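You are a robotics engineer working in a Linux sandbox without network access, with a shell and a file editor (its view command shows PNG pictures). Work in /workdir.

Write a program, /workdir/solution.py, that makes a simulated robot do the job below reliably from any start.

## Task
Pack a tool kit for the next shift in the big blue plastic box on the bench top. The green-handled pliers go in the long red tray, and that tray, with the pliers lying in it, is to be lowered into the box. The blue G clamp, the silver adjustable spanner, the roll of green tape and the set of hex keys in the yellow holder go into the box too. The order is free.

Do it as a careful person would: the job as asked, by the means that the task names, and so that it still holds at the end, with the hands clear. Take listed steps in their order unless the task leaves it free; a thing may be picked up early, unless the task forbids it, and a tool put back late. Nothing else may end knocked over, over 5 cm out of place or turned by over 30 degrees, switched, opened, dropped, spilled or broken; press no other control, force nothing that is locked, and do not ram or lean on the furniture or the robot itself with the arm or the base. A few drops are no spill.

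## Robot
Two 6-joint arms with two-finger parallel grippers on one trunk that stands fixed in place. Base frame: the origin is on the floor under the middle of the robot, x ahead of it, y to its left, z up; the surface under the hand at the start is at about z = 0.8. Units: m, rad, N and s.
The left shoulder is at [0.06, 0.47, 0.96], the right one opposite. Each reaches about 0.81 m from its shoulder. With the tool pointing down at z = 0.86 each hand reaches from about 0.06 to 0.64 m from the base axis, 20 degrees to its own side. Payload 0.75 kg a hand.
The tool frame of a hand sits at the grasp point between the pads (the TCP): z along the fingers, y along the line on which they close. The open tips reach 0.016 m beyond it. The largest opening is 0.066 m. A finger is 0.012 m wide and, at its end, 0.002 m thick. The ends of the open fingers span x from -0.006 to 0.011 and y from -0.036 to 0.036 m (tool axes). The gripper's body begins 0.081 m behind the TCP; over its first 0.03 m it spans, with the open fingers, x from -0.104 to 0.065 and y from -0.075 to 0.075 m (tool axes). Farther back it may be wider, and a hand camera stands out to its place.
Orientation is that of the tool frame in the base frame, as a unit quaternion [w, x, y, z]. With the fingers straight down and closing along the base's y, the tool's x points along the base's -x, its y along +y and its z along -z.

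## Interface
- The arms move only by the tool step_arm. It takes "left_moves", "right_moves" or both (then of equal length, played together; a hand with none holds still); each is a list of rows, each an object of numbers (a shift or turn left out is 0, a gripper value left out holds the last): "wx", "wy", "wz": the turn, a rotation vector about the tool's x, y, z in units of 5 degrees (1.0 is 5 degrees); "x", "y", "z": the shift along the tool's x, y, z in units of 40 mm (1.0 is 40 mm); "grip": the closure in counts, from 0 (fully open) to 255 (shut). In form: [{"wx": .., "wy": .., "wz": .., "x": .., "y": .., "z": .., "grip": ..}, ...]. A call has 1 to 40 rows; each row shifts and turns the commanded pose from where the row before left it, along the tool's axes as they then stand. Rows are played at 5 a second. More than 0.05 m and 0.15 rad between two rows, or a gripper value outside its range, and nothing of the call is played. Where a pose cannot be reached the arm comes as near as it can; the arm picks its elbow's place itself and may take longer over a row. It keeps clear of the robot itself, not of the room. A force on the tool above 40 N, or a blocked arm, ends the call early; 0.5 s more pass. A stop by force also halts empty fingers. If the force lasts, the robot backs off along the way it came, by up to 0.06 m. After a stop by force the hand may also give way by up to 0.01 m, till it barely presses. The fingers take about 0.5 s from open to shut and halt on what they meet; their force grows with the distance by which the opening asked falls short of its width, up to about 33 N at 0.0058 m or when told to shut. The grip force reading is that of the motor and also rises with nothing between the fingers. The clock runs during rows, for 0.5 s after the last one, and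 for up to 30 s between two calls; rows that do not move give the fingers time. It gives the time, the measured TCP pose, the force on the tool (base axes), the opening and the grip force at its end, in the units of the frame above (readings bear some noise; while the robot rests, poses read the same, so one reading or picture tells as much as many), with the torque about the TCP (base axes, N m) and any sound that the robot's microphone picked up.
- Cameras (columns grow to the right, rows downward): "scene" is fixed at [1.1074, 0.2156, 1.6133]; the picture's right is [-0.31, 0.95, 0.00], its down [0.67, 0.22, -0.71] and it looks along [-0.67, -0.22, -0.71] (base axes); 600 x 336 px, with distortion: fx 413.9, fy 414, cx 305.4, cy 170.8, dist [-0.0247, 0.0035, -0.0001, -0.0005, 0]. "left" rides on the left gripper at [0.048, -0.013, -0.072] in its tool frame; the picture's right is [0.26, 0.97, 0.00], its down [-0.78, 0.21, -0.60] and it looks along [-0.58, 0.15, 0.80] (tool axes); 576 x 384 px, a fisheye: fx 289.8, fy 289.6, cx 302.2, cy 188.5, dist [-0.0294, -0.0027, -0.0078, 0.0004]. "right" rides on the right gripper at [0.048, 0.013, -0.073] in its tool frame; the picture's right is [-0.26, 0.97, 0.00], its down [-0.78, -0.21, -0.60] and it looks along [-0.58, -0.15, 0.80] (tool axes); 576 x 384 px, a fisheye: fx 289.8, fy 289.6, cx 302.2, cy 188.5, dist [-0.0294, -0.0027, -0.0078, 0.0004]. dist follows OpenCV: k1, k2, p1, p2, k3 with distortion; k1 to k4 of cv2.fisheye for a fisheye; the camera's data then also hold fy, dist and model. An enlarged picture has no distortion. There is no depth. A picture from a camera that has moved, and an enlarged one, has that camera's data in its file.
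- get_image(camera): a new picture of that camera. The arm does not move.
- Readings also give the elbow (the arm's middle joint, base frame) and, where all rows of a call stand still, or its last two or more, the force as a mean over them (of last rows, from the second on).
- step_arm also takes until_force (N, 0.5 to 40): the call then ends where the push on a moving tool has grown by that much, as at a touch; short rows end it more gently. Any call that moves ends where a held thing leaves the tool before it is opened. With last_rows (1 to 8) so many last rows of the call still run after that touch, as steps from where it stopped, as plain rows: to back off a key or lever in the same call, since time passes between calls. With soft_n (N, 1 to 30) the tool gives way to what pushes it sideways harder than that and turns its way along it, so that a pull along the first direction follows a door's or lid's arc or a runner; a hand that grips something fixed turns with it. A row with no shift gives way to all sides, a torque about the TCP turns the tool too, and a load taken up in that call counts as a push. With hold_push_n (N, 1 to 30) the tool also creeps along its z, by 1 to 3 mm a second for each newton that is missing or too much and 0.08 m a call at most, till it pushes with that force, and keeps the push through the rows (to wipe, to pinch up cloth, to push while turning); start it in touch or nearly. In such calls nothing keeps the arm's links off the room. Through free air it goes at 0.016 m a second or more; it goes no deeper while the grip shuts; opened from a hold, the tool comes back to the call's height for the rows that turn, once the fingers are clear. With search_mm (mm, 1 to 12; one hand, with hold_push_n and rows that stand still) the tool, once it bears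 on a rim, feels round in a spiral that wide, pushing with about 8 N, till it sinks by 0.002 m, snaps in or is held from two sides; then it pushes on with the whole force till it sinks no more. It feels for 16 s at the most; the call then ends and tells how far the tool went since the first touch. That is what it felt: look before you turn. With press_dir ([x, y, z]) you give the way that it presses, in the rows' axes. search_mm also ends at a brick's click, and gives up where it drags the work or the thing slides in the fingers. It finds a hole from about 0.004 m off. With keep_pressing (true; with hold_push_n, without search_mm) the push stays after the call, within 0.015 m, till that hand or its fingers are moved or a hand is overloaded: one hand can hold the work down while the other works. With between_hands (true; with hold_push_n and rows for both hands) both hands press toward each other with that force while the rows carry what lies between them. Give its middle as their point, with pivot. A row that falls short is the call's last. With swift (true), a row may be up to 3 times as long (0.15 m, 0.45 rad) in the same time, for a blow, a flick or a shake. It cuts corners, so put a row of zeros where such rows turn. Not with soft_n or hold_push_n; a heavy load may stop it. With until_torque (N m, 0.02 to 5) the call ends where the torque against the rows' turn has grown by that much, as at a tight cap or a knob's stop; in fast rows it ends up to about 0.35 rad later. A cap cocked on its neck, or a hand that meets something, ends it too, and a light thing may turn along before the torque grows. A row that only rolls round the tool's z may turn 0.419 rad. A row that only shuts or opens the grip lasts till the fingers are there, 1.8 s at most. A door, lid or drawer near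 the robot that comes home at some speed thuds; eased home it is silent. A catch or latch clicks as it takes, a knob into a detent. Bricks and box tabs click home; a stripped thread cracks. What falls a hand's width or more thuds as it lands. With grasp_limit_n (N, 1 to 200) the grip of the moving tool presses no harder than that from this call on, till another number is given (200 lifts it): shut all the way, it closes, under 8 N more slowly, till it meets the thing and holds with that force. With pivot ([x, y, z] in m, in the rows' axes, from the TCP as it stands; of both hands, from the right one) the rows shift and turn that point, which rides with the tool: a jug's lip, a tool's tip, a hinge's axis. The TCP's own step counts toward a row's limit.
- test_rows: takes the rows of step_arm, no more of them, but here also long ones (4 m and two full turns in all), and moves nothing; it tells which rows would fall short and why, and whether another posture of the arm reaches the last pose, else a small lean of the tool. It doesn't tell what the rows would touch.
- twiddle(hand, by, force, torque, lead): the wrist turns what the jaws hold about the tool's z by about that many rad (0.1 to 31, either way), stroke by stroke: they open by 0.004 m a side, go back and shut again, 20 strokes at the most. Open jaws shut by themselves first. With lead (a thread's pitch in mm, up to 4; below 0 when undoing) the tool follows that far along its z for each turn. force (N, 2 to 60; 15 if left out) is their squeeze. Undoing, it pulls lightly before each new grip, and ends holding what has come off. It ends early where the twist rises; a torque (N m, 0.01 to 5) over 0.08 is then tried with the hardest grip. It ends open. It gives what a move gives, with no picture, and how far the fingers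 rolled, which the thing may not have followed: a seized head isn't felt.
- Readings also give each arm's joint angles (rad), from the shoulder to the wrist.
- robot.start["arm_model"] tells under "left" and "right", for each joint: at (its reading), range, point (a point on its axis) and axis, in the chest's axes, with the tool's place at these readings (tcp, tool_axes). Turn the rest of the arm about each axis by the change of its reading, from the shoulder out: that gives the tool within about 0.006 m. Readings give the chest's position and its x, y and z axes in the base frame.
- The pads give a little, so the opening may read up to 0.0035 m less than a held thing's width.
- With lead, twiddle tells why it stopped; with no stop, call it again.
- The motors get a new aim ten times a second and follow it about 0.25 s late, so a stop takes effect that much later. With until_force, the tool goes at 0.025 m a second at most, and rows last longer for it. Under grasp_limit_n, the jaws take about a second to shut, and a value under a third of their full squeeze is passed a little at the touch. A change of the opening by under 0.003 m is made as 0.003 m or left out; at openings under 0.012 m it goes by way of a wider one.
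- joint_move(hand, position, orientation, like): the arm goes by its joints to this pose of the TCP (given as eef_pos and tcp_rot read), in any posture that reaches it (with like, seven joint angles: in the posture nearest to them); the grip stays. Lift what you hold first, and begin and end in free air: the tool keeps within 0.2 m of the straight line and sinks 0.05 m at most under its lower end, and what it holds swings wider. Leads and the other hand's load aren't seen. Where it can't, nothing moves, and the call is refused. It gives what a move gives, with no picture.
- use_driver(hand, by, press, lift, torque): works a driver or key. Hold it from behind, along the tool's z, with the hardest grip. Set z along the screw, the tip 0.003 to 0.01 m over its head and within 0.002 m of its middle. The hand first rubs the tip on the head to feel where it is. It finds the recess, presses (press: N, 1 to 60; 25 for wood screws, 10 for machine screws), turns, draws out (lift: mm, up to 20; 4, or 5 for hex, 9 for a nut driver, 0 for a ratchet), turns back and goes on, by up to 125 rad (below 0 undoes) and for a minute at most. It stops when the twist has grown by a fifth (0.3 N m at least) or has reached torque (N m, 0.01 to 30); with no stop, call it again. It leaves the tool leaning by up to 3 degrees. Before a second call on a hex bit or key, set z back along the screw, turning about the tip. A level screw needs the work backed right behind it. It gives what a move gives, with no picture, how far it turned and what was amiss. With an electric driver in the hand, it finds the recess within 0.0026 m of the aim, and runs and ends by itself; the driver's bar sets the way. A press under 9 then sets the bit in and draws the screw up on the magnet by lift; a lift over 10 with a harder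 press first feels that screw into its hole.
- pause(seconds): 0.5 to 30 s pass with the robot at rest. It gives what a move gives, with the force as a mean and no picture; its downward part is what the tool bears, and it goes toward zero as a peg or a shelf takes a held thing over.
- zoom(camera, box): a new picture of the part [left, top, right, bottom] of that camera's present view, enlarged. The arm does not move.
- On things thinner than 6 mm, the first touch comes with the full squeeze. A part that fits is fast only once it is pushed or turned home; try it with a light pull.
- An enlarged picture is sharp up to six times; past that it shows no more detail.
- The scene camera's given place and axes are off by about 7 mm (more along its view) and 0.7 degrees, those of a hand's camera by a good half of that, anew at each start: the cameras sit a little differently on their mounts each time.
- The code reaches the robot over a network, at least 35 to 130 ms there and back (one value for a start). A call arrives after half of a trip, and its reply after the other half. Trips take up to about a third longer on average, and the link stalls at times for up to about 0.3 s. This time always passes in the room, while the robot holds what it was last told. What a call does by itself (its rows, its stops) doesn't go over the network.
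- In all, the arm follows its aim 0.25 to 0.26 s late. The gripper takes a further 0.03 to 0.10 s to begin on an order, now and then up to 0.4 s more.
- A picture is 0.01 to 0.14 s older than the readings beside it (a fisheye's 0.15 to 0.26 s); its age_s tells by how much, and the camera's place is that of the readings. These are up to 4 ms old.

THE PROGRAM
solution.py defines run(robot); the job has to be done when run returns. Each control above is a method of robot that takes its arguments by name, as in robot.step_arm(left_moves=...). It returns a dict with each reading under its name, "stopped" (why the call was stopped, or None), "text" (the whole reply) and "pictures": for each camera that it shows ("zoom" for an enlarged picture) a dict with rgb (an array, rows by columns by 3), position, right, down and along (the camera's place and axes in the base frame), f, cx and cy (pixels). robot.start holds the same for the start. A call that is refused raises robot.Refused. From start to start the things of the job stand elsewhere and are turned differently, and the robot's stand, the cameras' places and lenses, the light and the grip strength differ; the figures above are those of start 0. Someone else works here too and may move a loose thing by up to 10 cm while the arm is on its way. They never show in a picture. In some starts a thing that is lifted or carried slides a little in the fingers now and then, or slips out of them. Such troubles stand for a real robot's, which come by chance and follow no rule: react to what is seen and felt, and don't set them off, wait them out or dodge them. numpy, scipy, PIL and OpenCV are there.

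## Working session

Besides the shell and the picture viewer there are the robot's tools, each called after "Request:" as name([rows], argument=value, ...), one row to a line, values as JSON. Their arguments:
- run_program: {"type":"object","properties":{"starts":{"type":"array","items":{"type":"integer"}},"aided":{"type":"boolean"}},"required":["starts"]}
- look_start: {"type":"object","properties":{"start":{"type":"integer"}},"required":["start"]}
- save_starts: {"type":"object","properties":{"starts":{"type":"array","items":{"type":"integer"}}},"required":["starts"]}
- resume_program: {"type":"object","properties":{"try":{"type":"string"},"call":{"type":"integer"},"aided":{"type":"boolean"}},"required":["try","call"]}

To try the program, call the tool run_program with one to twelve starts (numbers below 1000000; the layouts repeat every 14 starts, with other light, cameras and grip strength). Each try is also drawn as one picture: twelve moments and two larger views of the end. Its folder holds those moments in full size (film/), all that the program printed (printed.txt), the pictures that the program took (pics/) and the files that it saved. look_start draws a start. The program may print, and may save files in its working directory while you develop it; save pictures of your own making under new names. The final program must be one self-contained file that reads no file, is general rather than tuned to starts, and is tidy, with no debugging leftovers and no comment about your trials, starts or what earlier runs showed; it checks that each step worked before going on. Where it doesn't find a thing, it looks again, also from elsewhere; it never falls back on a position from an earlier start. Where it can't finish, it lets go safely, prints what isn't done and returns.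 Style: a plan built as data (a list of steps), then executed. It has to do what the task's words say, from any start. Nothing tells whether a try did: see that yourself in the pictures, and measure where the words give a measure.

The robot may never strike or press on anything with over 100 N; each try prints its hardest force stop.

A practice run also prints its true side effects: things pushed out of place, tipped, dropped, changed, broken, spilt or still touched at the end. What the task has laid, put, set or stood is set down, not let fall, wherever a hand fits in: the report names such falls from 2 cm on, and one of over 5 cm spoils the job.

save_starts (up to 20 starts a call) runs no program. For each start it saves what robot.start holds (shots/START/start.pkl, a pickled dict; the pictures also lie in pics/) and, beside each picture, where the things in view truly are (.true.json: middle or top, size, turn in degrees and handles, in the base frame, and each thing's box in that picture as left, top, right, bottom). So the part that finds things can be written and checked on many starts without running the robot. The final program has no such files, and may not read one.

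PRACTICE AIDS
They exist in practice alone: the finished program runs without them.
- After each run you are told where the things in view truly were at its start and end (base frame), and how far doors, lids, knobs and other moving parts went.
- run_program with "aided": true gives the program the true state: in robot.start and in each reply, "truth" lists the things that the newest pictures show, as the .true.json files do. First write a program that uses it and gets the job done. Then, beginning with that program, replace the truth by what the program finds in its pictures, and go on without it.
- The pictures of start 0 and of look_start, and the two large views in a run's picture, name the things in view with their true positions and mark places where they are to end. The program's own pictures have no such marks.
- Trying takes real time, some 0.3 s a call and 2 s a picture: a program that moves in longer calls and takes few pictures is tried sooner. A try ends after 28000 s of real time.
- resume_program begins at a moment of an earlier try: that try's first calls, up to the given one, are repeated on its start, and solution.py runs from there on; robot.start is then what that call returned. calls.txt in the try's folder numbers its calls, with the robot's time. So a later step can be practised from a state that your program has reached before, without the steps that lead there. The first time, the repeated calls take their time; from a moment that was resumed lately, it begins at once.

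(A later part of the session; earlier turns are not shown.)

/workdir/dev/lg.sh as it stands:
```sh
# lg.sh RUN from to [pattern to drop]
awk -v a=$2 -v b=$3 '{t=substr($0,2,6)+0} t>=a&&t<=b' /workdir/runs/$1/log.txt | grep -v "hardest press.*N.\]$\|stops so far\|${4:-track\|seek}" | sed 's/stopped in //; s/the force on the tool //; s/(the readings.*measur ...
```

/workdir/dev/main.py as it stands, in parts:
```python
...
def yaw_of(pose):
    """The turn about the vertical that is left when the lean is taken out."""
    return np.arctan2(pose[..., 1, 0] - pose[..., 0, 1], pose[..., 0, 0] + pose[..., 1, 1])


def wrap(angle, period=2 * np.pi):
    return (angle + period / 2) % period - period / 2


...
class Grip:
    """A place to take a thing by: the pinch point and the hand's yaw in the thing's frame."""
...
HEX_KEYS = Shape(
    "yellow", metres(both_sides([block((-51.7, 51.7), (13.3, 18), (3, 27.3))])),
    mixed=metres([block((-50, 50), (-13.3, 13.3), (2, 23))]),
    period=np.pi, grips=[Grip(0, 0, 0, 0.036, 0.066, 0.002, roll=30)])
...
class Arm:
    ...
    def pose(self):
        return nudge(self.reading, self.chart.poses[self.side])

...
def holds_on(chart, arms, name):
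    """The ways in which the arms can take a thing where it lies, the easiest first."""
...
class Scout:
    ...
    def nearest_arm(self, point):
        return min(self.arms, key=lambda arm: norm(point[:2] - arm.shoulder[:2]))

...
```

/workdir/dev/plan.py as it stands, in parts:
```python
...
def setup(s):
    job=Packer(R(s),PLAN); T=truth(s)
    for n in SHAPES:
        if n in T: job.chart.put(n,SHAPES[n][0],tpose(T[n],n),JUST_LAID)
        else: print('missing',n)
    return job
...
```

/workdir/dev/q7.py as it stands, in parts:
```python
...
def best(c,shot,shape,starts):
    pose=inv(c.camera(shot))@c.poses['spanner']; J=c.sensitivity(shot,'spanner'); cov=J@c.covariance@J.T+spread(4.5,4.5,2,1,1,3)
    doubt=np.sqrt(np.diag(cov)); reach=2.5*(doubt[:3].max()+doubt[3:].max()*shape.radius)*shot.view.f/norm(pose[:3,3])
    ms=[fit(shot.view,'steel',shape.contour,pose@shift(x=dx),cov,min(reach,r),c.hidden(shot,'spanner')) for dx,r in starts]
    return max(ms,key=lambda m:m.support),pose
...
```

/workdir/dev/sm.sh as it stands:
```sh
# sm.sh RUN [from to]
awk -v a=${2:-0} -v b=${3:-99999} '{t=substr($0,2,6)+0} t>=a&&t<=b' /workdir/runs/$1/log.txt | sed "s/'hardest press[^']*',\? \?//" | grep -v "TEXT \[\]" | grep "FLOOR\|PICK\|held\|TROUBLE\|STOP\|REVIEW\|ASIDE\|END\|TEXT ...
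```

View /workdir/dev/t.png

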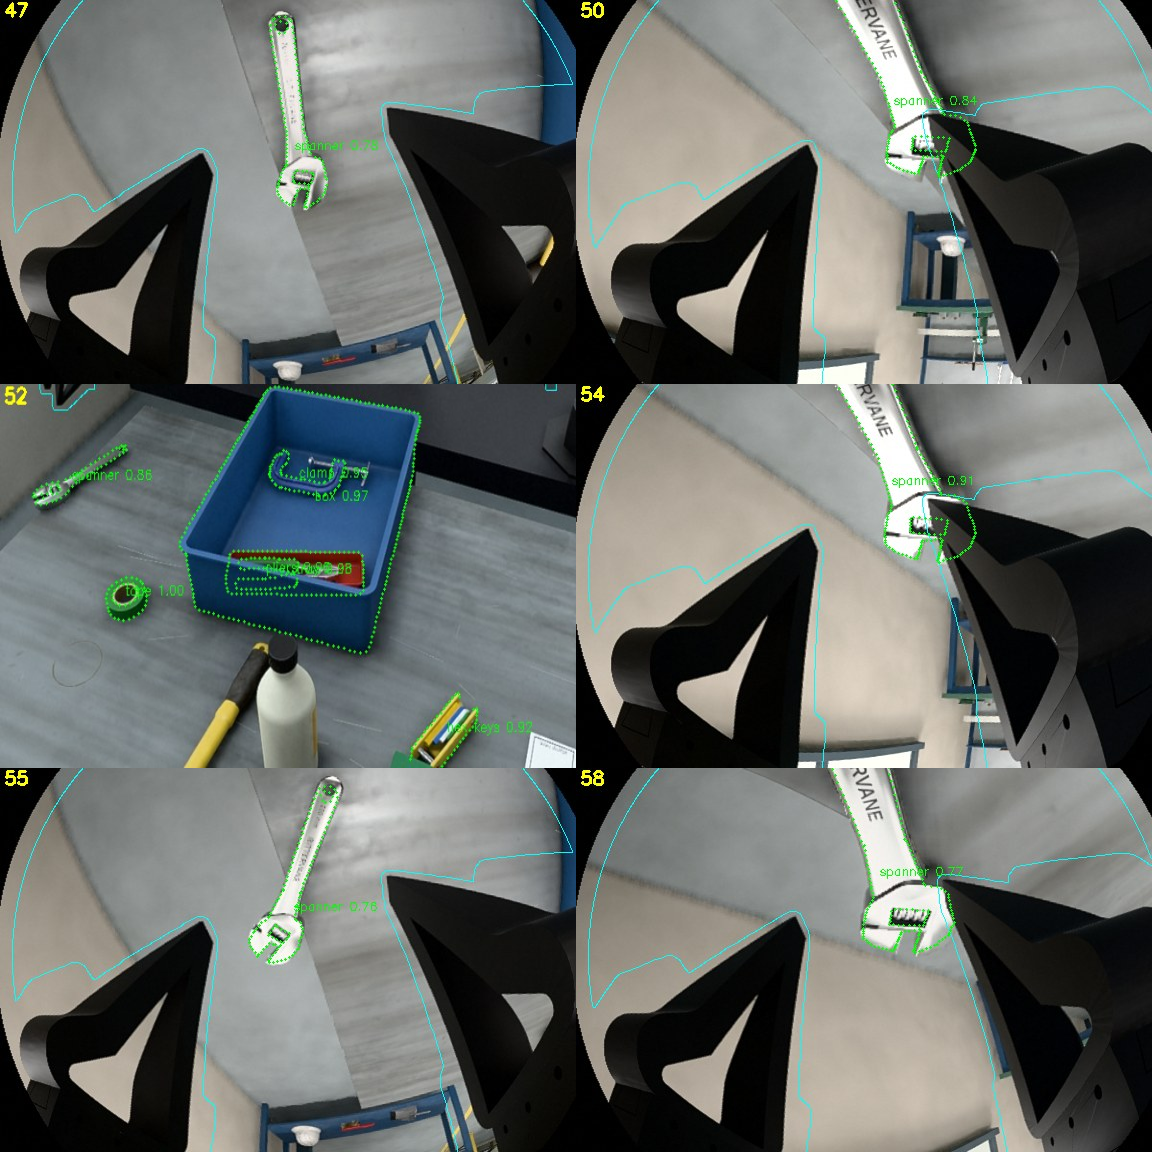

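```bash
cd /workdir/dev && sh sm.sh 017_start2 100 | cut -c1-118
```

```text
[ 103.9] v21 held 0.98/0.50 in hand (-12.5 0.1 -20.9 | -1.9 0.4 yaw -0.2) w -1.6 -11.5 yaw 6.8)
[ 111.3] v23 held 0.98/0.49 in hand (-13.1 0.1 -19.9 | -1.8 1.1 yaw -0.1) w -1.8 -10.7 yaw 6.4)
[ 123.7] PICK tray left cost 2.84 hand (24.9 31.0 17.6 | 0.0 32.0 yaw 0.0) 
[ 152.6] FLOOR dz -3.8 b -6.8
[ 157.3] #99 l2 F [3 0 6] w 2.0 grip 255 gf 32.9
[ 160.5] v29 held 1.00/0.17 in hand (-8.8 -29.9 -30.0 | 2.8 -31.8 yaw 0.7) w 3.0 -0.1 yaw 6.2)
[ 164.5] TEXT ['row 5 (left hand): the held thing left the tool
[ 164.5] TROUBLE the tray slipped out of the fingers
[ 171.7] PICK tray left cost 3.82 hand (9.9 32.7 18.1 | -7.1 32.1 yaw 2.3) 
[ 202.9] FLOOR dz -2.9 b -4.9
[ 206.4] #130 l2 F [-21 4 4] w 2.0 grip 255 gf 32.6
[ 209.7] v34 held 1.00/0.17 in hand (1.4 -29.8 -22.7 | 3.3 -32.2 yaw 0.7) w -3.1 -0.3 yaw -1.9)
[ 213.7] TEXT ['row 5 (left hand): the held thing left the tool
[ 213.7] TROUBLE the tray slipped out of the fingers
[ 220.4] PICK tray left cost 3.46 hand (7.2 -31.0 20.8 | 0.0 -32.0 yaw 0.0) 
[ 252.5] FLOOR dz -4.3 b -6.6
[ 255.8] #163 l2 F [10 -7 0] w 2.0 grip 255 gf 33.2
[ 259.1] v39 held 1.00/0.14 in hand (-20.9 30.5 -16.2 | -2.7 32.4 yaw 0.9) w -3.5 0.2 yaw -7.2)
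[ 270.4] v41 held 1.00/0.14 in hand (-20.7 30.4 -16.4 | -2.7 31.9 yaw 0.7) w 0.4 -0.8 yaw -0.6)
[ 280.9] v42 held 1.00/0.14 in hand (-20.9 30.5 -16.3 | -2.7 32.2 yaw 1.0) w -0.0 0.0 yaw 0.0)
[ 285.2] v43 held 1.00/0.14 in hand (-20.9 30.5 -16.4 | -2.7 31.8 yaw 1.1) w -0.2 -1.3 yaw 0.1)
[ 301.4] PICK clamp right cost 2.81 hand (13.1 39.0 18.1 | -0.0 -10.0 yaw 180.0) 
[ 330.9] FLOOR dz 0.5 b -7.9
[ 334.5] #215 r2 F [6 3 6] w 21.4 grip 255 gf 33.9
[ 337.7] v49 held 1.00/0.26 in hand (10.3 39.6 -19.2 | -3.4 -12.7 yaw 179.0) w -5.6 -1.7 yaw -24.7)
[ 347.2] v51 held 0.90/0.28 in hand (5.7 30.5 -39.5 | 24.2 -11.7 yaw -178.3) w 25.0 -1.5 yaw -89.9)
[ 362.7] v52 held 0.78/0.27 in hand (8.2 38.3 -25.9 | 1.5 -12.8 yaw 179.1) w 1.8 -2.6 yaw -90.5)
[ 369.1] v53 held 0.84/0.26 in hand (8.2 36.8 -28.1 | 8.3 -12.5 yaw -179.7) w 9.2 -1.1 yaw -89.7)
[ 384.0] PICK spanner right cost 8.30 hand (2.4 4.3 21.7 | -14.3 -32.4 yaw -4.6) 
[ 414.8] FLOOR dz -3.0 b -5.9
[ 417.1] #273 r2 F [-1 2 0] w 20.7 grip 255 gf 33.0
[ 420.6] v59 held 0.43/0.47 in hand (-14.9 -1.8 -18.6 | 15.8 31.2 yaw 4.6) w 0.0 -0.0 yaw -26.6)
[ 431.4] v61 held 0.58/0.43 in hand (-14.9 -1.8 -18.6 | 15.8 31.2 yaw 4.6) w -0.3 1.1 yaw 60.0)
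[ 443.0] v62 held 0.56/0.49 in hand (-14.9 -1.8 -18.6 | 15.8 31.2 yaw 4.6) w 0.1 0.3 yaw 59.8)
[ 447.4] v63 held 0.72/0.46 in hand (-8.5 1.2 -8.7 | 6.8 55.1 yaw -5.8) w -2.7 21.1 yaw 47.1)
[ 466.8] PICK hex keys left cost 2.20 hand (0.4 6.0 28.1 | 29.0 -18.8 yaw -175.1) 
[ 492.6] TEXT ['row 3 (left hand): the held thing left the tool
[ 492.6] #324 l3 F [ 3 -1 4] w 42.2 STOP row 3 (left hand): the held thing left the tool
[ 492.6] TROUBLE the left arm was stopped: row 3 (left hand): the held thing left the tool
[ 501.2] PICK hex keys left cost 1.32 hand (3.8 1.7 22.3 | 7.1 -32.1 yaw -177.7) 
[ 528.9] FLOOR dz -1.2 b -8.3
[ 532.6] #354 l2 F [12 -2 8] w 36.6 grip 255 gf 33.3
[ 535.8] v73 held 0.73/0.67 in hand (-6.8 -1.7 -19.4 | 6.8 -30.6 yaw 177.4) w -1.2 0.6 yaw 115.8)
[ 537.9] TEXT ['row 4 (left hand): the held thing left the tool
[ 537.9] TROUBLE the hex keys slipped out of the fingers
[ 545.3] PICK hex keys left cost 3.52 hand (0.4 6.0 28.1 | 29.0 -18.8 yaw -175.1) 
[ 572.8] FLOOR dz -1.0 b -3.6
[ 574.3] TEXT ['row 3 (left hand): the held thing left the tool
[ 574.3] #385 l3 F [ 3 -1 0] w 43.3 STOP row 3 (left hand): the held thing left the tool
[ 574.3] TROUBLE the left arm was stopped: row 3 (left hand): the held thing left the tool
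[ 589.2] PICK tape right cost 0.51 hand (-15.3 18.9 19.8 | -0.0 -32.0 yaw 30.0) 
[ 614.1] FLOOR dz -0.3 b -4.3
[ 616.5] #414 r2 F [ 4 2 -1] w 14.6 grip 255 gf 33.0
[ 619.7] v82 held 0.99/0.41 in hand (-10.7 -22.0 -18.4 | -16.4 25.1 yaw -32.6) w 1.2 -2.8 yaw -4.9)
[ 629.0] v84 held 0.97/0.41 in hand (-10.7 -21.9 -18.4 | -14.8 25.8 yaw -30.0) w 0.9 -2.7 yaw -27.5)
[ 640.1] v85 held 0.93/0.42 in hand (-10.5 -21.6 -19.1 | -13.9 25.9 yaw -30.7) w 2.8 -1.8 yaw -30.3)
[ 644.4] v86 held 0.69/0.40 in hand (-10.9 -22.1 -17.4 | -18.3 23.7 yaw -35.4) w 0.8 -2.6 yaw -35.3)
[ 654.2] REVIEW
[ 663.8] PICK hex keys left cost 2.22 hand (3.8 1.7 22.3 | 7.1 -32.1 yaw -177.7) 
[ 689.6] FLOOR dz -0.3 b -7.6
[ 693.1] #470 l2 F [16 -3 -2] w 36.7 grip 255 gf 33.3
[ 696.3] v93 held 0.74/0.70 in hand (-6.7 -1.3 -21.8 | 6.5 -31.1 yaw 178.1) w -1.8 0.5 yaw 134.7)
[ 706.0] v95 held 0.95/0.64 in hand (-6.7 -0.5 -23.1 | 2.9 -31.1 yaw 179.3) w -5.7 1.6 yaw 152.4)
[ 717.6] v96 held 0.98/0.64 in hand (-6.8 -0.4 -23.2 | 2.5 -31.2 yaw 179.3) w -4.8 0.6 yaw 150.2)
[ 723.6] v97 held 0.97/0.65 in hand (-7.0 -0.3 -23.2 | 2.2 -32.3 yaw 179.7) w -4.9 -0.1 yaw 150.3)
[ 733.2] REVIEW
[ 737.4] END cpu 116 calls 500 views 100
```

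```bash
cd /workdir/dev && sh sm.sh 017_start7 100 340 | cut -c1-118; echo; sh sm.sh 017_start4 100 | cut -c1-118
```

```text
[ 110.7] v19 held 0.93/0.82 in hand (8.9 -0.0 -19.1 | -1.6 7.5 yaw -179.5) w -1.5 -14.9 yaw 178.3)
[ 119.6] v20 held 0.93/0.82 in hand (8.8 -0.0 -18.9 | -1.8 7.2 yaw -179.5) w -1.7 -15.3 yaw 178.3)
[ 125.5] v21 held 0.93/0.81 in hand (8.3 -0.1 -17.8 | -1.4 12.0 yaw -179.6) w -0.9 -10.6 yaw 178.5)
[ 138.1] PICK tray left cost 4.45 hand (24.9 -32.7 19.4 | -7.7 18.1 yaw -178.7) 
[ 170.2] FLOOR dz -2.0 b -5.8
[ 173.9] #102 l2 F [-11 2 3] w 2.0 grip 255 gf 30.0
[ 176.1] TEXT ['row 6 (left hand): the held thing left the tool
[ 176.1] TROUBLE the tray slipped out of the fingers
[ 183.5] PICK tray left cost 4.22 hand (24.5 31.0 20.8 | 0.0 -32.0 yaw 180.0) 
[ 218.8] FLOOR dz -4.9 b -9.3
[ 221.3] #134 l2 F [ 2 -2 0] w 2.0 grip 255 gf 29.9
[ 223.7] TEXT ['row 6 (left hand): the held thing left the tool
[ 223.7] TROUBLE the tray slipped out of the fingers
[ 231.1] PICK tray left cost 5.78 hand (14.7 31.0 20.8 | 0.0 -32.0 yaw 180.0) 
[ 268.4] FLOOR dz -4.7 b -11.0
[ 273.4] #168 l2 F [ 3 -2 5] w 2.0 grip 255 gf 30.0
[ 276.7] v35 held 1.00/0.14 in hand (-0.4 30.6 -27.8 | 2.8 -30.9 yaw -179.0) w 3.3 0.7 yaw -177.3)
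[ 290.1] v37 held 1.00/0.14 in hand (-2.4 30.2 -28.5 | 3.3 -36.0 yaw -178.7) w 4.1 -5.1 yaw 104.8)
[ 304.8] v38 held 1.00/0.14 in hand (-1.9 30.5 -28.1 | 2.8 -35.4 yaw -178.7) w 3.3 -3.8 yaw 105.3)
[ 310.6] v39 held 1.00/0.13 in hand (-0.9 30.7 -27.8 | 2.5 -33.0 yaw -178.8) w 3.0 -0.6 yaw 105.0)
[ 332.1] PICK clamp right cost 0.20 hand (14.9 39.0 18.7 | 0.0 -18.0 yaw 180.0) 

[ 101.2] v20 held 0.93/0.85 in hand (6.3 0.1 -19.3 | -0.8 -2.2 yaw -179.1) w -0.9 -14.3 yaw -175.7)
[ 106.5] v21 held 0.94/0.85 in hand (5.2 -0.0 -18.6 | -0.6 -1.5 yaw -179.1) w -0.7 -13.2 yaw -175.6)
[ 118.6] PICK tray left cost 3.98 hand (-14.9 32.7 19.7 | -7.9 10.0 yaw 0.7) 
[ 145.1] FLOOR dz -0.8 b -12.9
[ 148.5] #98 l2 F [-3 1 5] w 2.0 grip 255 gf 33.0
[ 151.7] v27 held 1.00/0.15 in hand (16.3 -30.3 -18.2 | 2.7 -10.0 yaw 0.1) w -4.7 0.3 yaw 6.0)
[ 166.2] v29 held 1.00/0.15 in hand (16.3 -30.2 -18.2 | 2.7 -9.7 yaw 0.0) w -0.4 1.1 yaw -179.7)
[ 177.8] v30 held 1.00/0.15 in hand (16.3 -30.2 -18.3 | 2.7 -9.6 yaw 0.0) w -0.2 0.1 yaw 179.5)
[ 181.9] v31 held 1.00/0.15 in hand (16.3 -30.2 -18.2 | 2.8 -10.0 yaw 0.0) w 0.6 0.1 yaw 179.4)
[ 204.3] PICK clamp right cost 7.05 hand (-36.0 2.2 18.8 | 0.0 -32.0 yaw 90.0) 
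[ 234.7] FLOOR dz -0.7 b -10.7
[ 237.0] #159 r2 F [3 2 0] w 21.7 grip 255 gf 32.5
[ 240.2] v38 held 0.91/0.40 in hand (-12.7 -36.0 -14.2 | -32.7 0.1 yaw -90.2) w -1.6 0.4 yaw -7.6)
[ 251.4] v40 held 0.92/0.41 in hand (-12.6 -36.2 -14.7 | -32.1 -0.0 yaw -90.5) w 0.9 0.2 yaw -31.3)
[ 253.2] #168 r5 F [-20 -23 -12] w 21.7 STOP row 5 (right hand): passed its limit at 40 N 
[ 255.9] #170 r4 F [-2 0 -2] w 21.7 STOP row 4 (right hand): passed its limit at 40 N 
[ 266.1] v41 held 0.61/0.40 in hand (-12.3 -36.2 -14.7 | -32.3 0.1 yaw -90.6) w 0.3 0.1 yaw -30.6)
[ 272.4] v42 held 0.87/0.40 in hand (-12.7 -36.0 -14.7 | -32.0 0.3 yaw -90.3) w 0.8 -0.1 yaw -30.1)
[ 286.9] PICK spanner right cost 8.21 hand (2.4 -2.3 21.7 | 14.3 -32.4 yaw 4.6) 
[ 316.8] FLOOR dz -1.2 b -7.2
[ 319.2] #219 r2 F [ 2 -2 1] w 20.4 grip 255 gf 32.5
[ 322.4] v48 held 0.70/0.49 in hand (-12.9 -4.1 -19.8 | -16.7 28.7 yaw -3.3) w -0.3 -2.8 yaw 16.9)
[ 335.2] v50 held 0.78/0.47 in hand (-17.9 -4.0 -14.0 | -16.9 41.8 yaw -0.5) w -3.3 9.5 yaw 3.1)
[ 348.5] v51 held 0.67/0.49 in hand (-15.5 -6.4 -18.4 | -15.9 30.5 yaw -3.2) w 0.2 -1.1 yaw -3.6)
[ 354.7] v52 held 0.66/0.47 in hand (-20.8 -5.8 -15.8 | -14.2 25.0 yaw -2.9) w 2.6 -7.6 yaw -0.3)
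[ 376.0] PICK hex keys left cost 2.79 hand (1.1 6.0 27.9 | -29.7 -10.5 yaw -2.7) 
[ 400.5] FLOOR dz -5.3 b -5.6
[ 404.4] #273 l2 F [5 1 4] w 0.0 grip 255 gf 23.8
[ 405.8] TROUBLE the fingers missed the hex keys
[ 412.8] PICK hex keys left cost 3.10 hand (-1.7 6.0 27.9 | -28.0 -26.1 yaw -6.8) 
[ 436.8] FLOOR dz -2.2 b -3.0
[ 438.5] TEXT ['row 4 (left hand): the held thing left the tool
[ 438.5] #298 l4 F [-13 2 0] w 43.7 STOP row 4 (left hand): the held thing left the tool
[ 438.5] TROUBLE the left arm was stopped: row 4 (left hand): the held thing left the tool
[ 447.6] PICK hex keys left cost 4.13 hand (-1.7 6.0 27.9 | -28.0 -26.1 yaw -6.8) 
[ 469.5] FLOOR dz -7.8 b -3.6
[ 474.3] #326 l2 F [ 8 -2 -1] w 0.0 grip 255 gf 23.5
[ 475.6] TROUBLE the fingers missed the hex keys
[ 488.0] PICK tape right cost 3.35 hand (-16.4 18.3 19.5 | 0.0 -38.0 yaw 30.0) 
[ 512.9] FLOOR dz -1.3 b -3.3
[ 517.9] #356 r2 F [24 6 0] w 15.1 grip 255 gf 33.0
[ 521.3] v70 held 0.98/0.43 in hand (-13.4 -22.4 -19.4 | -20.0 29.8 yaw -34.1) w 1.6 -2.3 yaw -2.7)
[ 532.5] v72 held 0.94/0.43 in hand (-13.5 -22.1 -19.5 | -17.6 31.3 yaw -31.1) w 1.5 -2.7 yaw -11.4)
[ 542.4] v73 held 0.86/0.43 in hand (-13.0 -22.3 -20.8 | -16.0 30.8 yaw -29.5) w 2.4 -3.0 yaw -13.9)
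[ 545.2] v74 held 0.77/0.46 in hand (-13.0 -21.7 -21.6 | -15.4 31.7 yaw -31.1) w 5.3 -2.2 yaw -15.3)
[ 545.2] TROUBLE the tape did not come down in the box
[ 549.8] v76 held 0.95/0.43 in hand (-13.4 -22.2 -19.7 | -17.3 31.1 yaw -30.7) w 4.1 -2.7 yaw -15.6)
[ 561.8] v77 held 0.89/0.45 in hand (-12.8 -22.5 -20.9 | -16.1 30.0 yaw -29.4) w 2.6 -3.5 yaw -14.1)
[ 564.6] v78 held 0.76/0.46 in hand (-13.0 -21.7 -21.6 | -14.1 31.9 yaw -29.2) w 5.1 -2.3 yaw -14.1)
[ 564.6] TROUBLE the tape did not come down in the box
[ 572.3] v80 held 0.93/0.44 in hand (-13.3 -22.2 -19.9 | -16.4 31.1 yaw -29.7) w 2.6 -2.7 yaw -16.1)
[ 583.9] v81 held 0.92/0.44 in hand (-13.0 -22.1 -20.7 | -17.8 29.3 yaw -33.7) w 3.2 -2.8 yaw -19.0)
[ 588.1] v82 held 0.79/0.46 in hand (-12.9 -21.9 -21.4 | -14.7 31.0 yaw -29.9) w 4.9 -3.2 yaw -10.6)
[ 588.1] TROUBLE the tape did not come down in the box
[ 623.1] PICK tape right cost 4.69 hand (-5.0 -25.7 20.6 | 6.8 -38.1 yaw 2.8) 
[ 648.3] FLOOR dz -3.5 b -4.5
[ 651.0] #449 r2 F [8 2 0] w 14.4 grip 255 gf 33.4
[ 654.5] v88 held 1.00/0.47 in hand (-14.1 22.5 -23.1 | -4.4 36.5 yaw -3.7) w 4.4 -2.3 yaw 3.8)
[ 669.2] v90 held 0.98/0.47 in hand (-13.9 22.6 -22.9 | -4.6 35.7 yaw -4.3) w -0.2 0.1 yaw 119.3)
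[ 681.5] v91 held 0.93/0.47 in hand (-14.0 22.1 -23.4 | -5.2 36.3 yaw -3.7) w -0.9 0.5 yaw 120.3)
[ 687.3] v92 held 0.84/0.47 in hand (-14.2 21.7 -23.4 | -3.7 37.0 yaw 0.3) w -1.1 0.5 yaw 123.4)
[ 698.0] REVIEW
[ 713.9] PICK hex keys left cost 8.45 hand (-1.7 6.0 27.9 | -28.0 -26.1 yaw -6.8) 
[ 739.8] FLOOR dz -2.7 b -3.6
[ 741.7] TEXT ['row 5 (left hand): the held thing left the tool
[ 741.7] #507 l5 F [ 9 -1 0] w 44.0 STOP row 5 (left hand): the held thing left the tool
[ 745.3] TEXT ['row 6 (left hand): the held thing left the tool
[ 745.3] #509 l6 F [ 9 -1 0] w 44.0 STOP row 6 (left hand): the held thing left the tool
[ 748.9] TEXT ['row 6 (left hand): the held thing left the tool
[ 748.9] #511 l6 F [11 -3 0] w 44.0 STOP row 6 (left hand): the held thing left the tool
[ 751.5] #513 l2 F [-23 6 13] w 43.8 grip 255 gf 31.7
[ 755.3] v100 held 0.98/0.69 in hand (-8.0 3.6 -36.9 | 8.3 27.5 yaw -0.8) w -18.6 -0.9 yaw 6.8)
[ 765.4] v102 held 0.78/0.70 in hand (-6.5 4.2 -35.6 | 9.3 25.3 yaw -0.5) w -18.4 -2.8 yaw 31.0)
[ 779.9] v103 held 0.98/0.69 in hand (-8.1 3.5 -36.9 | 8.0 27.8 yaw -0.9) w -19.2 -0.3 yaw 28.5)
[ 785.8] v104 held 0.98/0.67 in hand (-8.3 3.4 -37.0 | 7.7 28.1 yaw -1.0) w -20.0 -0.5 yaw 29.5)
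[ 795.5] REVIEW
[ 799.9] END cpu 91 calls 544 views 107
```

```bash
cd /workdir/dev && sh lg.sh 017_start2 152 172 "track [bchs]\|track tape\|seek" | cut -c1-170; echo; sh lg.sh 017_start7 170 184 "track [bchs]\|track tape\|seek" | cut -c1-170; echo;  sh lg.sh 017_start7 218 231 "track [bchs]\|track tape\|seek" | cut -c1-170; grep -h "slipped\|left the tool" ../runs/01[0-6]*/log.txt | grep TROUBLE | wc -l;  grep "slipped" ../runs/01[0-6]*/log.txt | cut -c1-120
```

```text
[ 152.6]    #95 l3 F [19 -3 16] w 12.6 -> (480.6 348.9 815.2 | 0.1 32.0 yaw 6.5) miss [-0.3 -0.2  3.8] 0.3 L534 b-6.8/-18.8
[ 152.6]   FLOOR dz -3.8 b -6.8
[ 153.8]    #96 l3 F [-8  2 -6] w 12.8 -> (480.6 348.9 818.2 | 0.1 32.0 yaw 6.5) miss [ 1.9  0.1 -1.4] 0.6 L535 b8.5/-3.5
[ 154.9]    #97 l3 F [22 -4 -7] w 12.8 -> (480.6 348.9 818.2 | 0.1 32.0 yaw 6.5) miss [ 1.6 -0.   2. ] 0.7 L535 b11.9/-0.1
[ 156.1]    #98 l3 F [6 0 5] w 12.8 -> (480.6 348.9 818.2 | 0.1 32.0 yaw 6.5) miss [-0.7 -0.7  0.8] 0.1 L534 b1.5/-10.5
[ 157.3]    #99 l2 F [3 0 6] w 2.0 grip 255 gf 32.9
[ 159.5]    #100 l8 F [ -2   1 -11] w 2.0 -> (479.7 348.4 858.7 | 0.2 32.0 yaw 6.6) miss [ 0.8  0.1 -0.8] 0.3 L538 b14.6/2.6
[ 160.5]   v29 held 1.00/0.17 in hand (-8.8 -29.9 -30.0 | 2.8 -31.8 yaw 0.7) world (461.0 316.2 837.7 | 3.0 -0.1 yaw 6.2)
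[ 160.5] LAY
[ 160.5] CHOSE tray 1 (84.0 -48.0 5.0 | 0.0 0.0 yaw 90.0) L 571
[ 164.5]    TEXT ['row 5: the held thing left the tool; the commanded pose is now the measured one']
[ 164.5] TROUBLE the tray slipped out of the fingers
[ 166.2]    #104 l6 F [ -3   0 -10] w 0.0 -> (474.7 349.9 978.0 | -0.2 31.5 yaw 6.1) miss [-0.6 -0.1 -0.2] 0.4 L559 b11.2/-0.9
[ 167.6]    #105 l2 F [13 -2 -2] w 66.0 grip 0 gf 0.1
[ 167.6] FIND tray cpu 62
[ 170.6]    #106 l12 F [15 -5  4] w 66.0 -> (402.1 338.0 993.0 | 0.0 0.0 yaw -21.1) miss [-1.5  3.3 -0.1] 0.4 L432 b12.7/-0.7
[ 171.7]   v30 left track tray 1.00/1.00 ok (472.2 315.5 800.0 | -0.0 0.1 yaw -5.5) err [ 3.2 -0.5  0. ] yaw -0.5
[ 171.7]   v30 left track pliers 0.99/1.00 ok (448.1 315.9 803.0 | -0.7 -0.6 yaw -6.1) err [ 3.3 -0.5  1.1] yaw -0.1
[ 171.7] CHOSE tray 62 (96.0 -12.0 5.0 | 0.0 0.0 yaw 90.0) L 575
[ 171.7] PICK tray left cost 3.82 hand (9.9 32.7 18.1 | -7.1 32.1 yaw 2.3) armerr [-3.2  0.4 -1.8] [-0.3 -0.9 -1.6]

[ 170.2]    #99 l3 F [ 5  1 13] w 12.9 -> (351.4 362.7 816.7 | -7.8 18.0 yaw -0.2) miss [ 0.5 -0.9  2. ] 0.5 L368 b-5.8/-19.2
[ 170.2]   FLOOR dz -2.0 b -5.8
[ 171.4]    #100 l3 F [ 3 -2 -8] w 12.9 -> (351.4 362.7 819.7 | -7.8 18.0 yaw -0.2) miss [1.9 0.7 2.3] 1.0 L368 b12.2/-1.1
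[ 172.7]    #101 l3 F [-11   3   3] w 12.9 -> (351.4 362.7 819.7 | -7.8 18.0 yaw -0.2) miss [0.8 0.2 0.3] 0.2 L369 b0.2/-13.1
[ 173.9]    #102 l2 F [-11   2   3] w 2.0 grip 255 gf 30.0
[ 176.1]    TEXT ['row 6: the held thing left the tool; the commanded pose is now the measured one']
[ 176.1] TROUBLE the tray slipped out of the fingers
[ 178.9]    #104 l11 F [ 0 -1 -9] w 0.0 -> (352.4 362.3 978.0 | -7.9 17.7 yaw -0.2) miss [-1.3 -0.4  0.1] 0.4 L419 b12.2/-1.2
[ 180.3]    #105 l2 F [ 5 -1 -5] w 65.9 grip 0 gf 0.1
[ 180.3] FIND tray cpu 57
[ 182.4]    #106 l7 F [13 -4  4] w 65.9 -> (320.9 353.2 993.0 | 0.0 0.0 yaw -24.1) miss [ 0.4 -0.8  1.7] 0.5 L374 b13.0/-1.5
[ 183.5]   v27 left track tray 1.00/0.89 ok (373.5 329.6 800.0 | 0.0 0.0 yaw 179.1) err [-2.5 -1.4  0. ] yaw 0.1
[ 183.5]   v27 left track pliers 0.95/1.00 ok (384.8 329.1 803.2 | -0.5 -1.0 yaw -179.4) err [-2.2 -1.4  1.3] yaw -0.4
[ 183.5] CHOSE tray 51 (-12.0 -120.0 5.0 | 0.0 0.0 yaw 15.0) L 569
[ 183.5] PICK tray left cost 4.22 hand (24.5 31.0 20.8 | 0.0 -32.0 yaw 180.0) armerr [ 1.5 -1.4 -1.2] [-1.5 -0.8 -1.6]

[ 218.8]    #132 l3 F [-2  1 14] w 13.3 -> (350.0 302.3 818.0 | -0.0 -32.1 yaw -0.1) miss [ 2.6 -1.   4.9] 0.9 L252 b-9.3/-24.7
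[ 218.8]   FLOOR dz -4.9 b -9.3
[ 220.1]    #133 l3 F [ 0  2 -9] w 12.9 -> (350.0 302.3 821.0 | -0.0 -32.1 yaw -0.1) miss [-0.8  0.4 -1.3] 0.5 L253 b11.2/-4.2
[ 221.3]    #134 l2 F [ 2 -2  0] w 2.0 grip 255 gf 29.9
[ 223.7]    TEXT ['row 6: the held thing left the tool; the commanded pose is now the measured one']
[ 223.7] TROUBLE the tray slipped out of the fingers
[ 226.3]    #136 l10 F [  2   1 -10] w 0.0 -> (351.3 301.0 978.0 | -0.5 -32.6 yaw 0.7) miss [-1.8  1.8 -0.5] 0.4 L314 b13.5/-2.0
[ 227.8]    #137 l2 F [ 3 -3 -5] w 65.9 grip 0 gf 0.0
[ 227.8] FIND tray cpu 65
[ 230.0]    #138 l8 F [-11   4  -5] w 65.9 -> (321.4 355.7 993.0 | 0.0 0.0 yaw -23.6) miss [ 0.6 -0.1 -1.8] 0.5 L373 b-0.5/-15.1
20
../runs/011_start2/log.txt:[  66.2] TROUBLE the pliers slipped out of the fingers
../runs/011_start2/log.txt:[ 361.7] TROUBLE the pliers slipped out of the fingers
../runs/012_start7/log.txt:[  81.1] TROUBLE the pliers slipped out of the fingers
../runs/013_start2/log.txt:[ 550.5] TROUBLE the tray slipped out of the fingers
../runs/013_start7/log.txt:[ 279.1] TROUBLE the clamp slipped out of the fingers
../runs/013_start7/log.txt:[ 324.8] TROUBLE the clamp slipped out of the fingers
../runs/013_start7/log.txt:[ 398.6] TROUBLE the clamp slipped out of the fingers
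../runs/013_start7/log.txt:[1484.0] TROUBLE the spanner slipped out of the fingers
../runs/013_start7/log.txt:[1521.8] TROUBLE the spanner slipped out of the fingers
../runs/013_start7/log.txt:[1719.7] TROUBLE the clamp slipped out of the fingers
../runs/013_start7/log.txt:[1808.0] TROUBLE the clamp slipped out of the fingers
../runs/013_start7/log.txt:[1896.8] TROUBLE the spanner slipped out of the fingers
../runs/015_start2/log.txt:[ 461.7] TROUBLE the spanner slipped out of the fingers
../runs/015_start2/log.txt:[ 500.1] TROUBLE the spanner slipped out of the fingers
../runs/015_start7/log.txt:[ 355.1] TROUBLE the clamp slipped out of the fingers
../runs/015_start7/log.txt:[ 409.3] TROUBLE the spanner slipped out of the fingers
../runs/015_start7/log.txt:[ 499.0] TROUBLE the spanner slipped out of the fingers
../runs/016_start7/log.txt:[ 854.8] TROUBLE the spanner slipped out of the fingers
```

```bash
cd /workdir/dev && cat plan.py && cat > r1.py <<'E'
from plan import *
import main
HEX_KEYS.grips[:]=[Grip(x,0,0,0.036,0.066,0.002,0,pitch=44,roll=24) for x in (0,.025,-.025)]
for s in range(14):
    job=setup(s); c=job.chart; out=[]
    for n in ('hex keys','spanner','clamp','tape'):
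        hs=holds_on(c,job.arms,n); best={}
        for h in hs:
            r=round(abs(np.degrees(np.arcsin(h.pose[2,1])))); r=abs(round(np.degrees(Rotation.from_matrix(h.pose[:3,:3]).as_euler('ZYX')[2])))
            best.setdefault(r,round(float(h.cost-h.grip.cost-2*r/max(h.grip.roll,1)),1))
        arm=job.nearest_arm(c.poses[n][:3,3]); way=c.poses[n][:2,3]-arm.shoulder[:2]
        out.append(f"{n[:4]} d{norm(way)*1000:.0f} a{np.degrees(wrap(yaw_of(c.poses[n])-np.arctan2(*way[::-1]),np.pi)):.0f} {dict(sorted(best.items())[:3])}")
    print(s,' | '.join(out))
E
python r1.py
```

```text
from load import *
import json,sys,time
NAMES={'parts tote':'box','pin tray':'tray','pliers':'pliers','g clamp':'clamp','adjustable spanner':'spanner','insulating tape':'tape','hex key set':'hex keys'}
def truth(s):
    T={}
    for k in (s,s+14,s+28):
        for f in glob.glob(f'../shots/{k}/pics/*.true.json'):
            d=json.load(open(f))
            for t in (d if isinstance(d,list) else d['things']):
                if t['name'] in NAMES: T.setdefault(NAMES[t['name']],t)
    return T
class R:
    Refused=KeyError
    def __init__(s,k): s.start=pickle.load(open(f'../shots/{k}/start.pkl','rb'))
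def setup(s):
    job=Packer(R(s),PLAN); T=truth(s)
    for n in SHAPES:
        if n in T: job.chart.put(n,SHAPES[n][0],tpose(T[n],n),JUST_LAID)
        else: print('missing',n)
    return job
def desc(h):
    e=Rotation.from_matrix(h.pose[:3,:3]).as_euler('ZYX',degrees=True)
    return f"{h.arm.side[0]} g({h.grip.x*1000:.0f},{h.grip.y*1000:.0f}) p{e[1]:.0f} r{e[2]:.0f} c{h.cost:.1f}"
if __name__=='__main__':
  for s in range(14):
    job=setup(s); c=job.chart; out=[]
    for n in SHAPES:
        if n=='box' or n not in c.shapes: continue
        hs=holds_on(c,job.arms,n)
        if not hs: out.append(n+': NONE'); continue
        h=hs[0]; P=c.poses[n]@h.pose
        gap=BOX.distance(apply(inv(c.poses['box'])@P,hand_points(h.grip.opening)))
        out.append(f"{n[:4]}: {desc(h)} L{norm(h.arm.span(P))*1000:.0f} b{gap*1000:.0f}")
    print(s,' | '.join(out))
0 hex  d558 a-25 {0: 0.1, 8: 0.0, 16: 0.0} | span d404 a7 {0: 0.0, 8: 0.0, 16: 0.0} | clam d381 a-16 {0: 2.3, 8: 0.5, 16: 0.0} | tape d618 a-55 {0: 0.3, 8: 0.3}
1 hex  d644 a20 {16: 4.5, 24: 3.5} | span d413 a-37 {0: 0.0, 8: 0.0, 16: 0.0} | clam d463 a-39 {0: 0.7, 8: 0.7} | tape d713 a57 {0: 4.7, 8: 4.5}
2 hex  d629 a-58 {0: 2.2, 8: 0.9, 16: 0.3} | span d343 a-30 {0: 0.0, 8: 0.0, 16: 0.0} | clam d438 a-50 {0: 0.5, 8: 0.1, 16: 0.0} | tape d569 a-1 {0: 0.1, 8: 0.0}
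3 hex  d652 a-10 {0: 0.5, 8: 0.4, 16: 0.4} | span d422 a-8 {0: 0.0, 8: 0.0, 16: 0.0} | clam d469 a-34 {0: 0.0, 8: 0.0, 16: 0.0} | tape d672 a41 {0: 0.9, 8: 1.0}
4 hex  d643 a42 {0: 5.3, 8: 1.6, 16: 0.4} | span d338 a3 {0: 0.0, 8: 0.0, 16: 0.0} | clam d408 a-52 {0: 0.6, 8: 0.7} | tape d706 a-57 {0: 3.1, 8: 2.6}
5 hex  d546 a29 {0: 0.0, 8: 0.0, 16: 0.0} | span d315 a-28 {0: 0.0, 8: 0.0, 16: 0.0} | clam d367 a-37 {0: 0.7, 8: 0.6} | tape d634 a11 {0: 0.5, 8: 0.4}
6 hex  d641 a-48 {0: 1.4, 8: 0.7, 16: 0.3} | span d401 a-9 {0: 0.0, 8: 0.0, 16: 0.0} | clam d399 a-5 {0: 0.2, 8: 2.8, 16: 0.5} | tape d611 a-42 {0: 0.3, 8: 0.2}
7 hex  d543 a-36 {0: 0.0, 8: 0.0, 16: 0.0} | span d503 a-30 {0: 0.0, 8: 0.0, 16: 0.0} | clam d355 a-23 {0: 0.0, 8: 0.0, 16: 0.0} | tape d647 a79 {0: 0.6, 8: 0.5}
8 hex  d597 a-25 {0: 0.2, 8: 0.1, 16: 0.1} | span d482 a-7 {0: 0.0, 8: 0.0, 16: 0.0} | clam d521 a-44 {0: 0.0, 8: 0.0, 16: 0.0} | tape d701 a43 {0: 2.6, 8: 2.1}
9 hex  d468 a-21 {0: 0.0, 8: 0.0, 16: 0.0} | span d274 a-22 {0: 0.0, 8: 0.0, 16: 0.0} | clam d363 a-34 {0: 0.0, 8: 0.0, 16: 0.0} | tape d665 a-21 {0: 5.4, 8: 2.8}
10 hex  d660 a15 {16: 1.5, 24: 0.4} | span d327 a-47 {0: 0.0, 8: 0.0, 16: 0.0} | clam d442 a-28 {0: 0.5, 8: 0.5} | tape d669 a-29 {0: 1.5, 8: 1.1}
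11 hex  d670 a-47 {0: 3.9, 8: 1.5, 16: 0.7} | span d360 a1 {0: 0.0, 8: 0.0, 16: 0.0} | clam d348 a-15 {0: 0.3, 8: 0.3} | tape d668 a-5 {0: 0.8, 8: 0.8}
12 hex  d597 a85 {8: 2.1, 16: 0.2, 24: 0.1} | span d350 a-4 {0: 0.0, 8: 0.0, 16: 0.0} | clam d376 a-25 {0: 0.5, 8: 0.0, 16: 0.0} | tape d613 a60 {0: 0.3, 8: 0.2}
13 hex  d677 a6 {0: 0.9, 8: 0.7, 16: 0.7} | span d342 a7 {0: 0.0, 8: 0.0, 16: 0.0} | clam d459 a-16 {0: 0.0, 8: 0.0, 16: 0.0} | tape d695 a22 {0: 6.6}
```

```bash
cd /workdir/dev && sh lg.sh 017_start4 521 548 "track [hp]\|seek" | cut -c1-170; python - <<'E'
import cv2,numpy as np
ims=[cv2.resize(cv2.imread(f'../runs/017_start4/ov/{n:03d}.jpg'),(576,384)) for n in (72,74,52,104)]
cv2.imwrite('t.png',np.vstack([np.hstack(ims[i:i+2]) for i in (0,2)]))
E
```

```text
[ 521.3]   v70 held 0.98/0.43 in hand (-13.4 -22.4 -19.4 | -20.0 29.8 yaw -34.1) world (738.4 -277.8 844.6 | 1.6 -2.3 yaw -2.7)
[ 521.3] LAY
[ 521.3] CHOSE tape 1 (-48.0 36.0 5.0 | 0.0 0.0 yaw -105.0) L 567
[ 525.4]    #360 r17 F [28  9  1] w 15.0 -> (681.4 -271.9 979.0 | -0.1 -38.7 yaw 31.4) miss [-1.  -0.6 -0.3] 0.4 L560 b13.5/1.5
[ 531.2]    #361 r26 F [-13 -24  -5] w 14.8 -> (460.4 22.4 979.0 | -0.2 -38.5 yaw 19.1) miss [ 0.7 -2.  -0.8] 1.1 L568 b0.1/-11.9
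[ 531.2]   v71 scene track box 0.99/0.87 ok (504.9 49.5 800.6 | -0.2 -0.2 yaw 89.9) err [-0.1 -0.5  0.6] yaw -0.1
[ 531.2]   v71 scene track tray 0.94/1.00 ok (442.9 141.3 805.3 | 0.4 0.4 yaw 178.0) err [-0.1 -0.7  1.3] yaw -0.0
[ 531.2]   v71 scene track clamp 0.87/1.00 ok (506.7 13.8 805.6 | -3.5 -0.7 yaw -29.7) err [-1.3 -1.2  9.6] yaw -0.7
[ 531.2]   v71 scene track spanner 0.60/1.00 FAIL (466.0 80.2 805.2 | -0.1 -0.0 yaw 0.6) err [32.   0.2  6.2] yaw 1.6
[ 532.5]   v72 held 0.94/0.43 in hand (-13.5 -22.1 -19.5 | -17.6 31.3 yaw -31.1) world (470.3 -0.0 955.1 | 1.5 -2.7 yaw -11.4)
[ 532.5]   v72 right track box 1.00/0.18 ok (504.9 49.5 800.7 | -0.2 -0.2 yaw 89.9) err [-0.1 -0.5  0.7] yaw -0.1
[ 532.5]   v72 right track tray 0.86/0.32 ok (442.9 141.3 805.2 | 0.4 0.4 yaw 178.0) err [-0.1 -0.7  1.2] yaw -0.0
[ 532.5]   v72 right track clamp 0.89/0.45 ok (506.9 13.5 805.9 | -4.1 -0.9 yaw -29.5) err [-1.1 -1.5  9.9] yaw -0.5
[ 532.5]   v72 right track spanner 0.32/0.35 FAIL (466.0 80.3 805.2 | -0.1 -0.0 yaw 0.6) err [32.   0.3  6.2] yaw 1.6
[ 534.4]    #365 r5 F [1 1 5] w 14.8 -> (459.5 24.0 958.2 | -1.1 -38.1 yaw 17.6) miss [0.1 0.5 2.1] 0.2 L564 b0.3/-11.7
[ 536.0]    #366 r5 F [1 3 6] w 14.8 -> (460.0 23.8 939.3 | -1.0 -38.1 yaw 17.3) miss [-0.7  1.9  0.5] 0.4 L559 b0.0/-11.9
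[ 537.3]    #367 r4 F [1 4 5] w 14.8 -> (460.4 23.6 920.4 | -0.8 -38.2 yaw 16.9) miss [-0.8 -0.7 -0.3] 0.4 L552 b0.3/-11.7
[ 538.7]    #368 r4 F [2 4 5] w 14.8 -> (460.8 23.3 901.5 | -0.6 -38.3 yaw 16.5) miss [0.  1.  0.5] 0.4 L549 b0.6/-11.4
[ 540.0]    #369 r4 F [1 3 5] w 14.8 -> (461.3 23.1 882.6 | -0.4 -38.4 yaw 16.1) miss [ 0.4  0.6 -0. ] 0.4 L548 b0.2/-11.8
[ 541.4]    #370 r4 F [3 3 5] w 14.8 -> (461.7 22.8 863.6 | -0.2 -38.5 yaw 15.8) miss [ 1.5 -1.8  0.7] 0.6 L545 b0.4/-11.6
[ 542.4]   v73 held 0.86/0.43 in hand (-13.0 -22.3 -20.8 | -16.0 30.8 yaw -29.5) world (471.7 -0.1 839.7 | 2.4 -3.0 yaw -13.9)
[ 542.4]   v73 right track tray 0.74/0.24 ok (442.9 141.4 805.2 | 0.4 0.4 yaw 178.0) err [-0.1 -0.6  1.2] yaw 0.0
[ 542.4]   v73 right track clamp 0.56/0.31 FAIL (506.8 13.5 805.9 | -4.1 -0.9 yaw -29.5) err [-1.2 -1.5  9.9] yaw -0.5
[ 542.4]   v73 right track spanner 0.78/0.27 ok (466.9 81.8 805.5 | -0.0 0.0 yaw 0.0) err [32.9  1.8  6.5] yaw 1.0
[ 544.2]    #373 r4 F [-6 -9  7] w 14.8 -> (461.7 21.7 844.7 | -0.3 -38.6 yaw 14.7) miss [2.1 1.4 8.4] 1.1 L545 b-3.8/-15.7
[ 545.2]   v74 held 0.77/0.46 in hand (-13.0 -21.7 -21.6 | -15.4 31.7 yaw -31.1) world (473.0 3.5 828.0 | 5.3 -2.2 yaw -15.3)
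[ 545.2] TROUBLE the tape did not come down in the box
```

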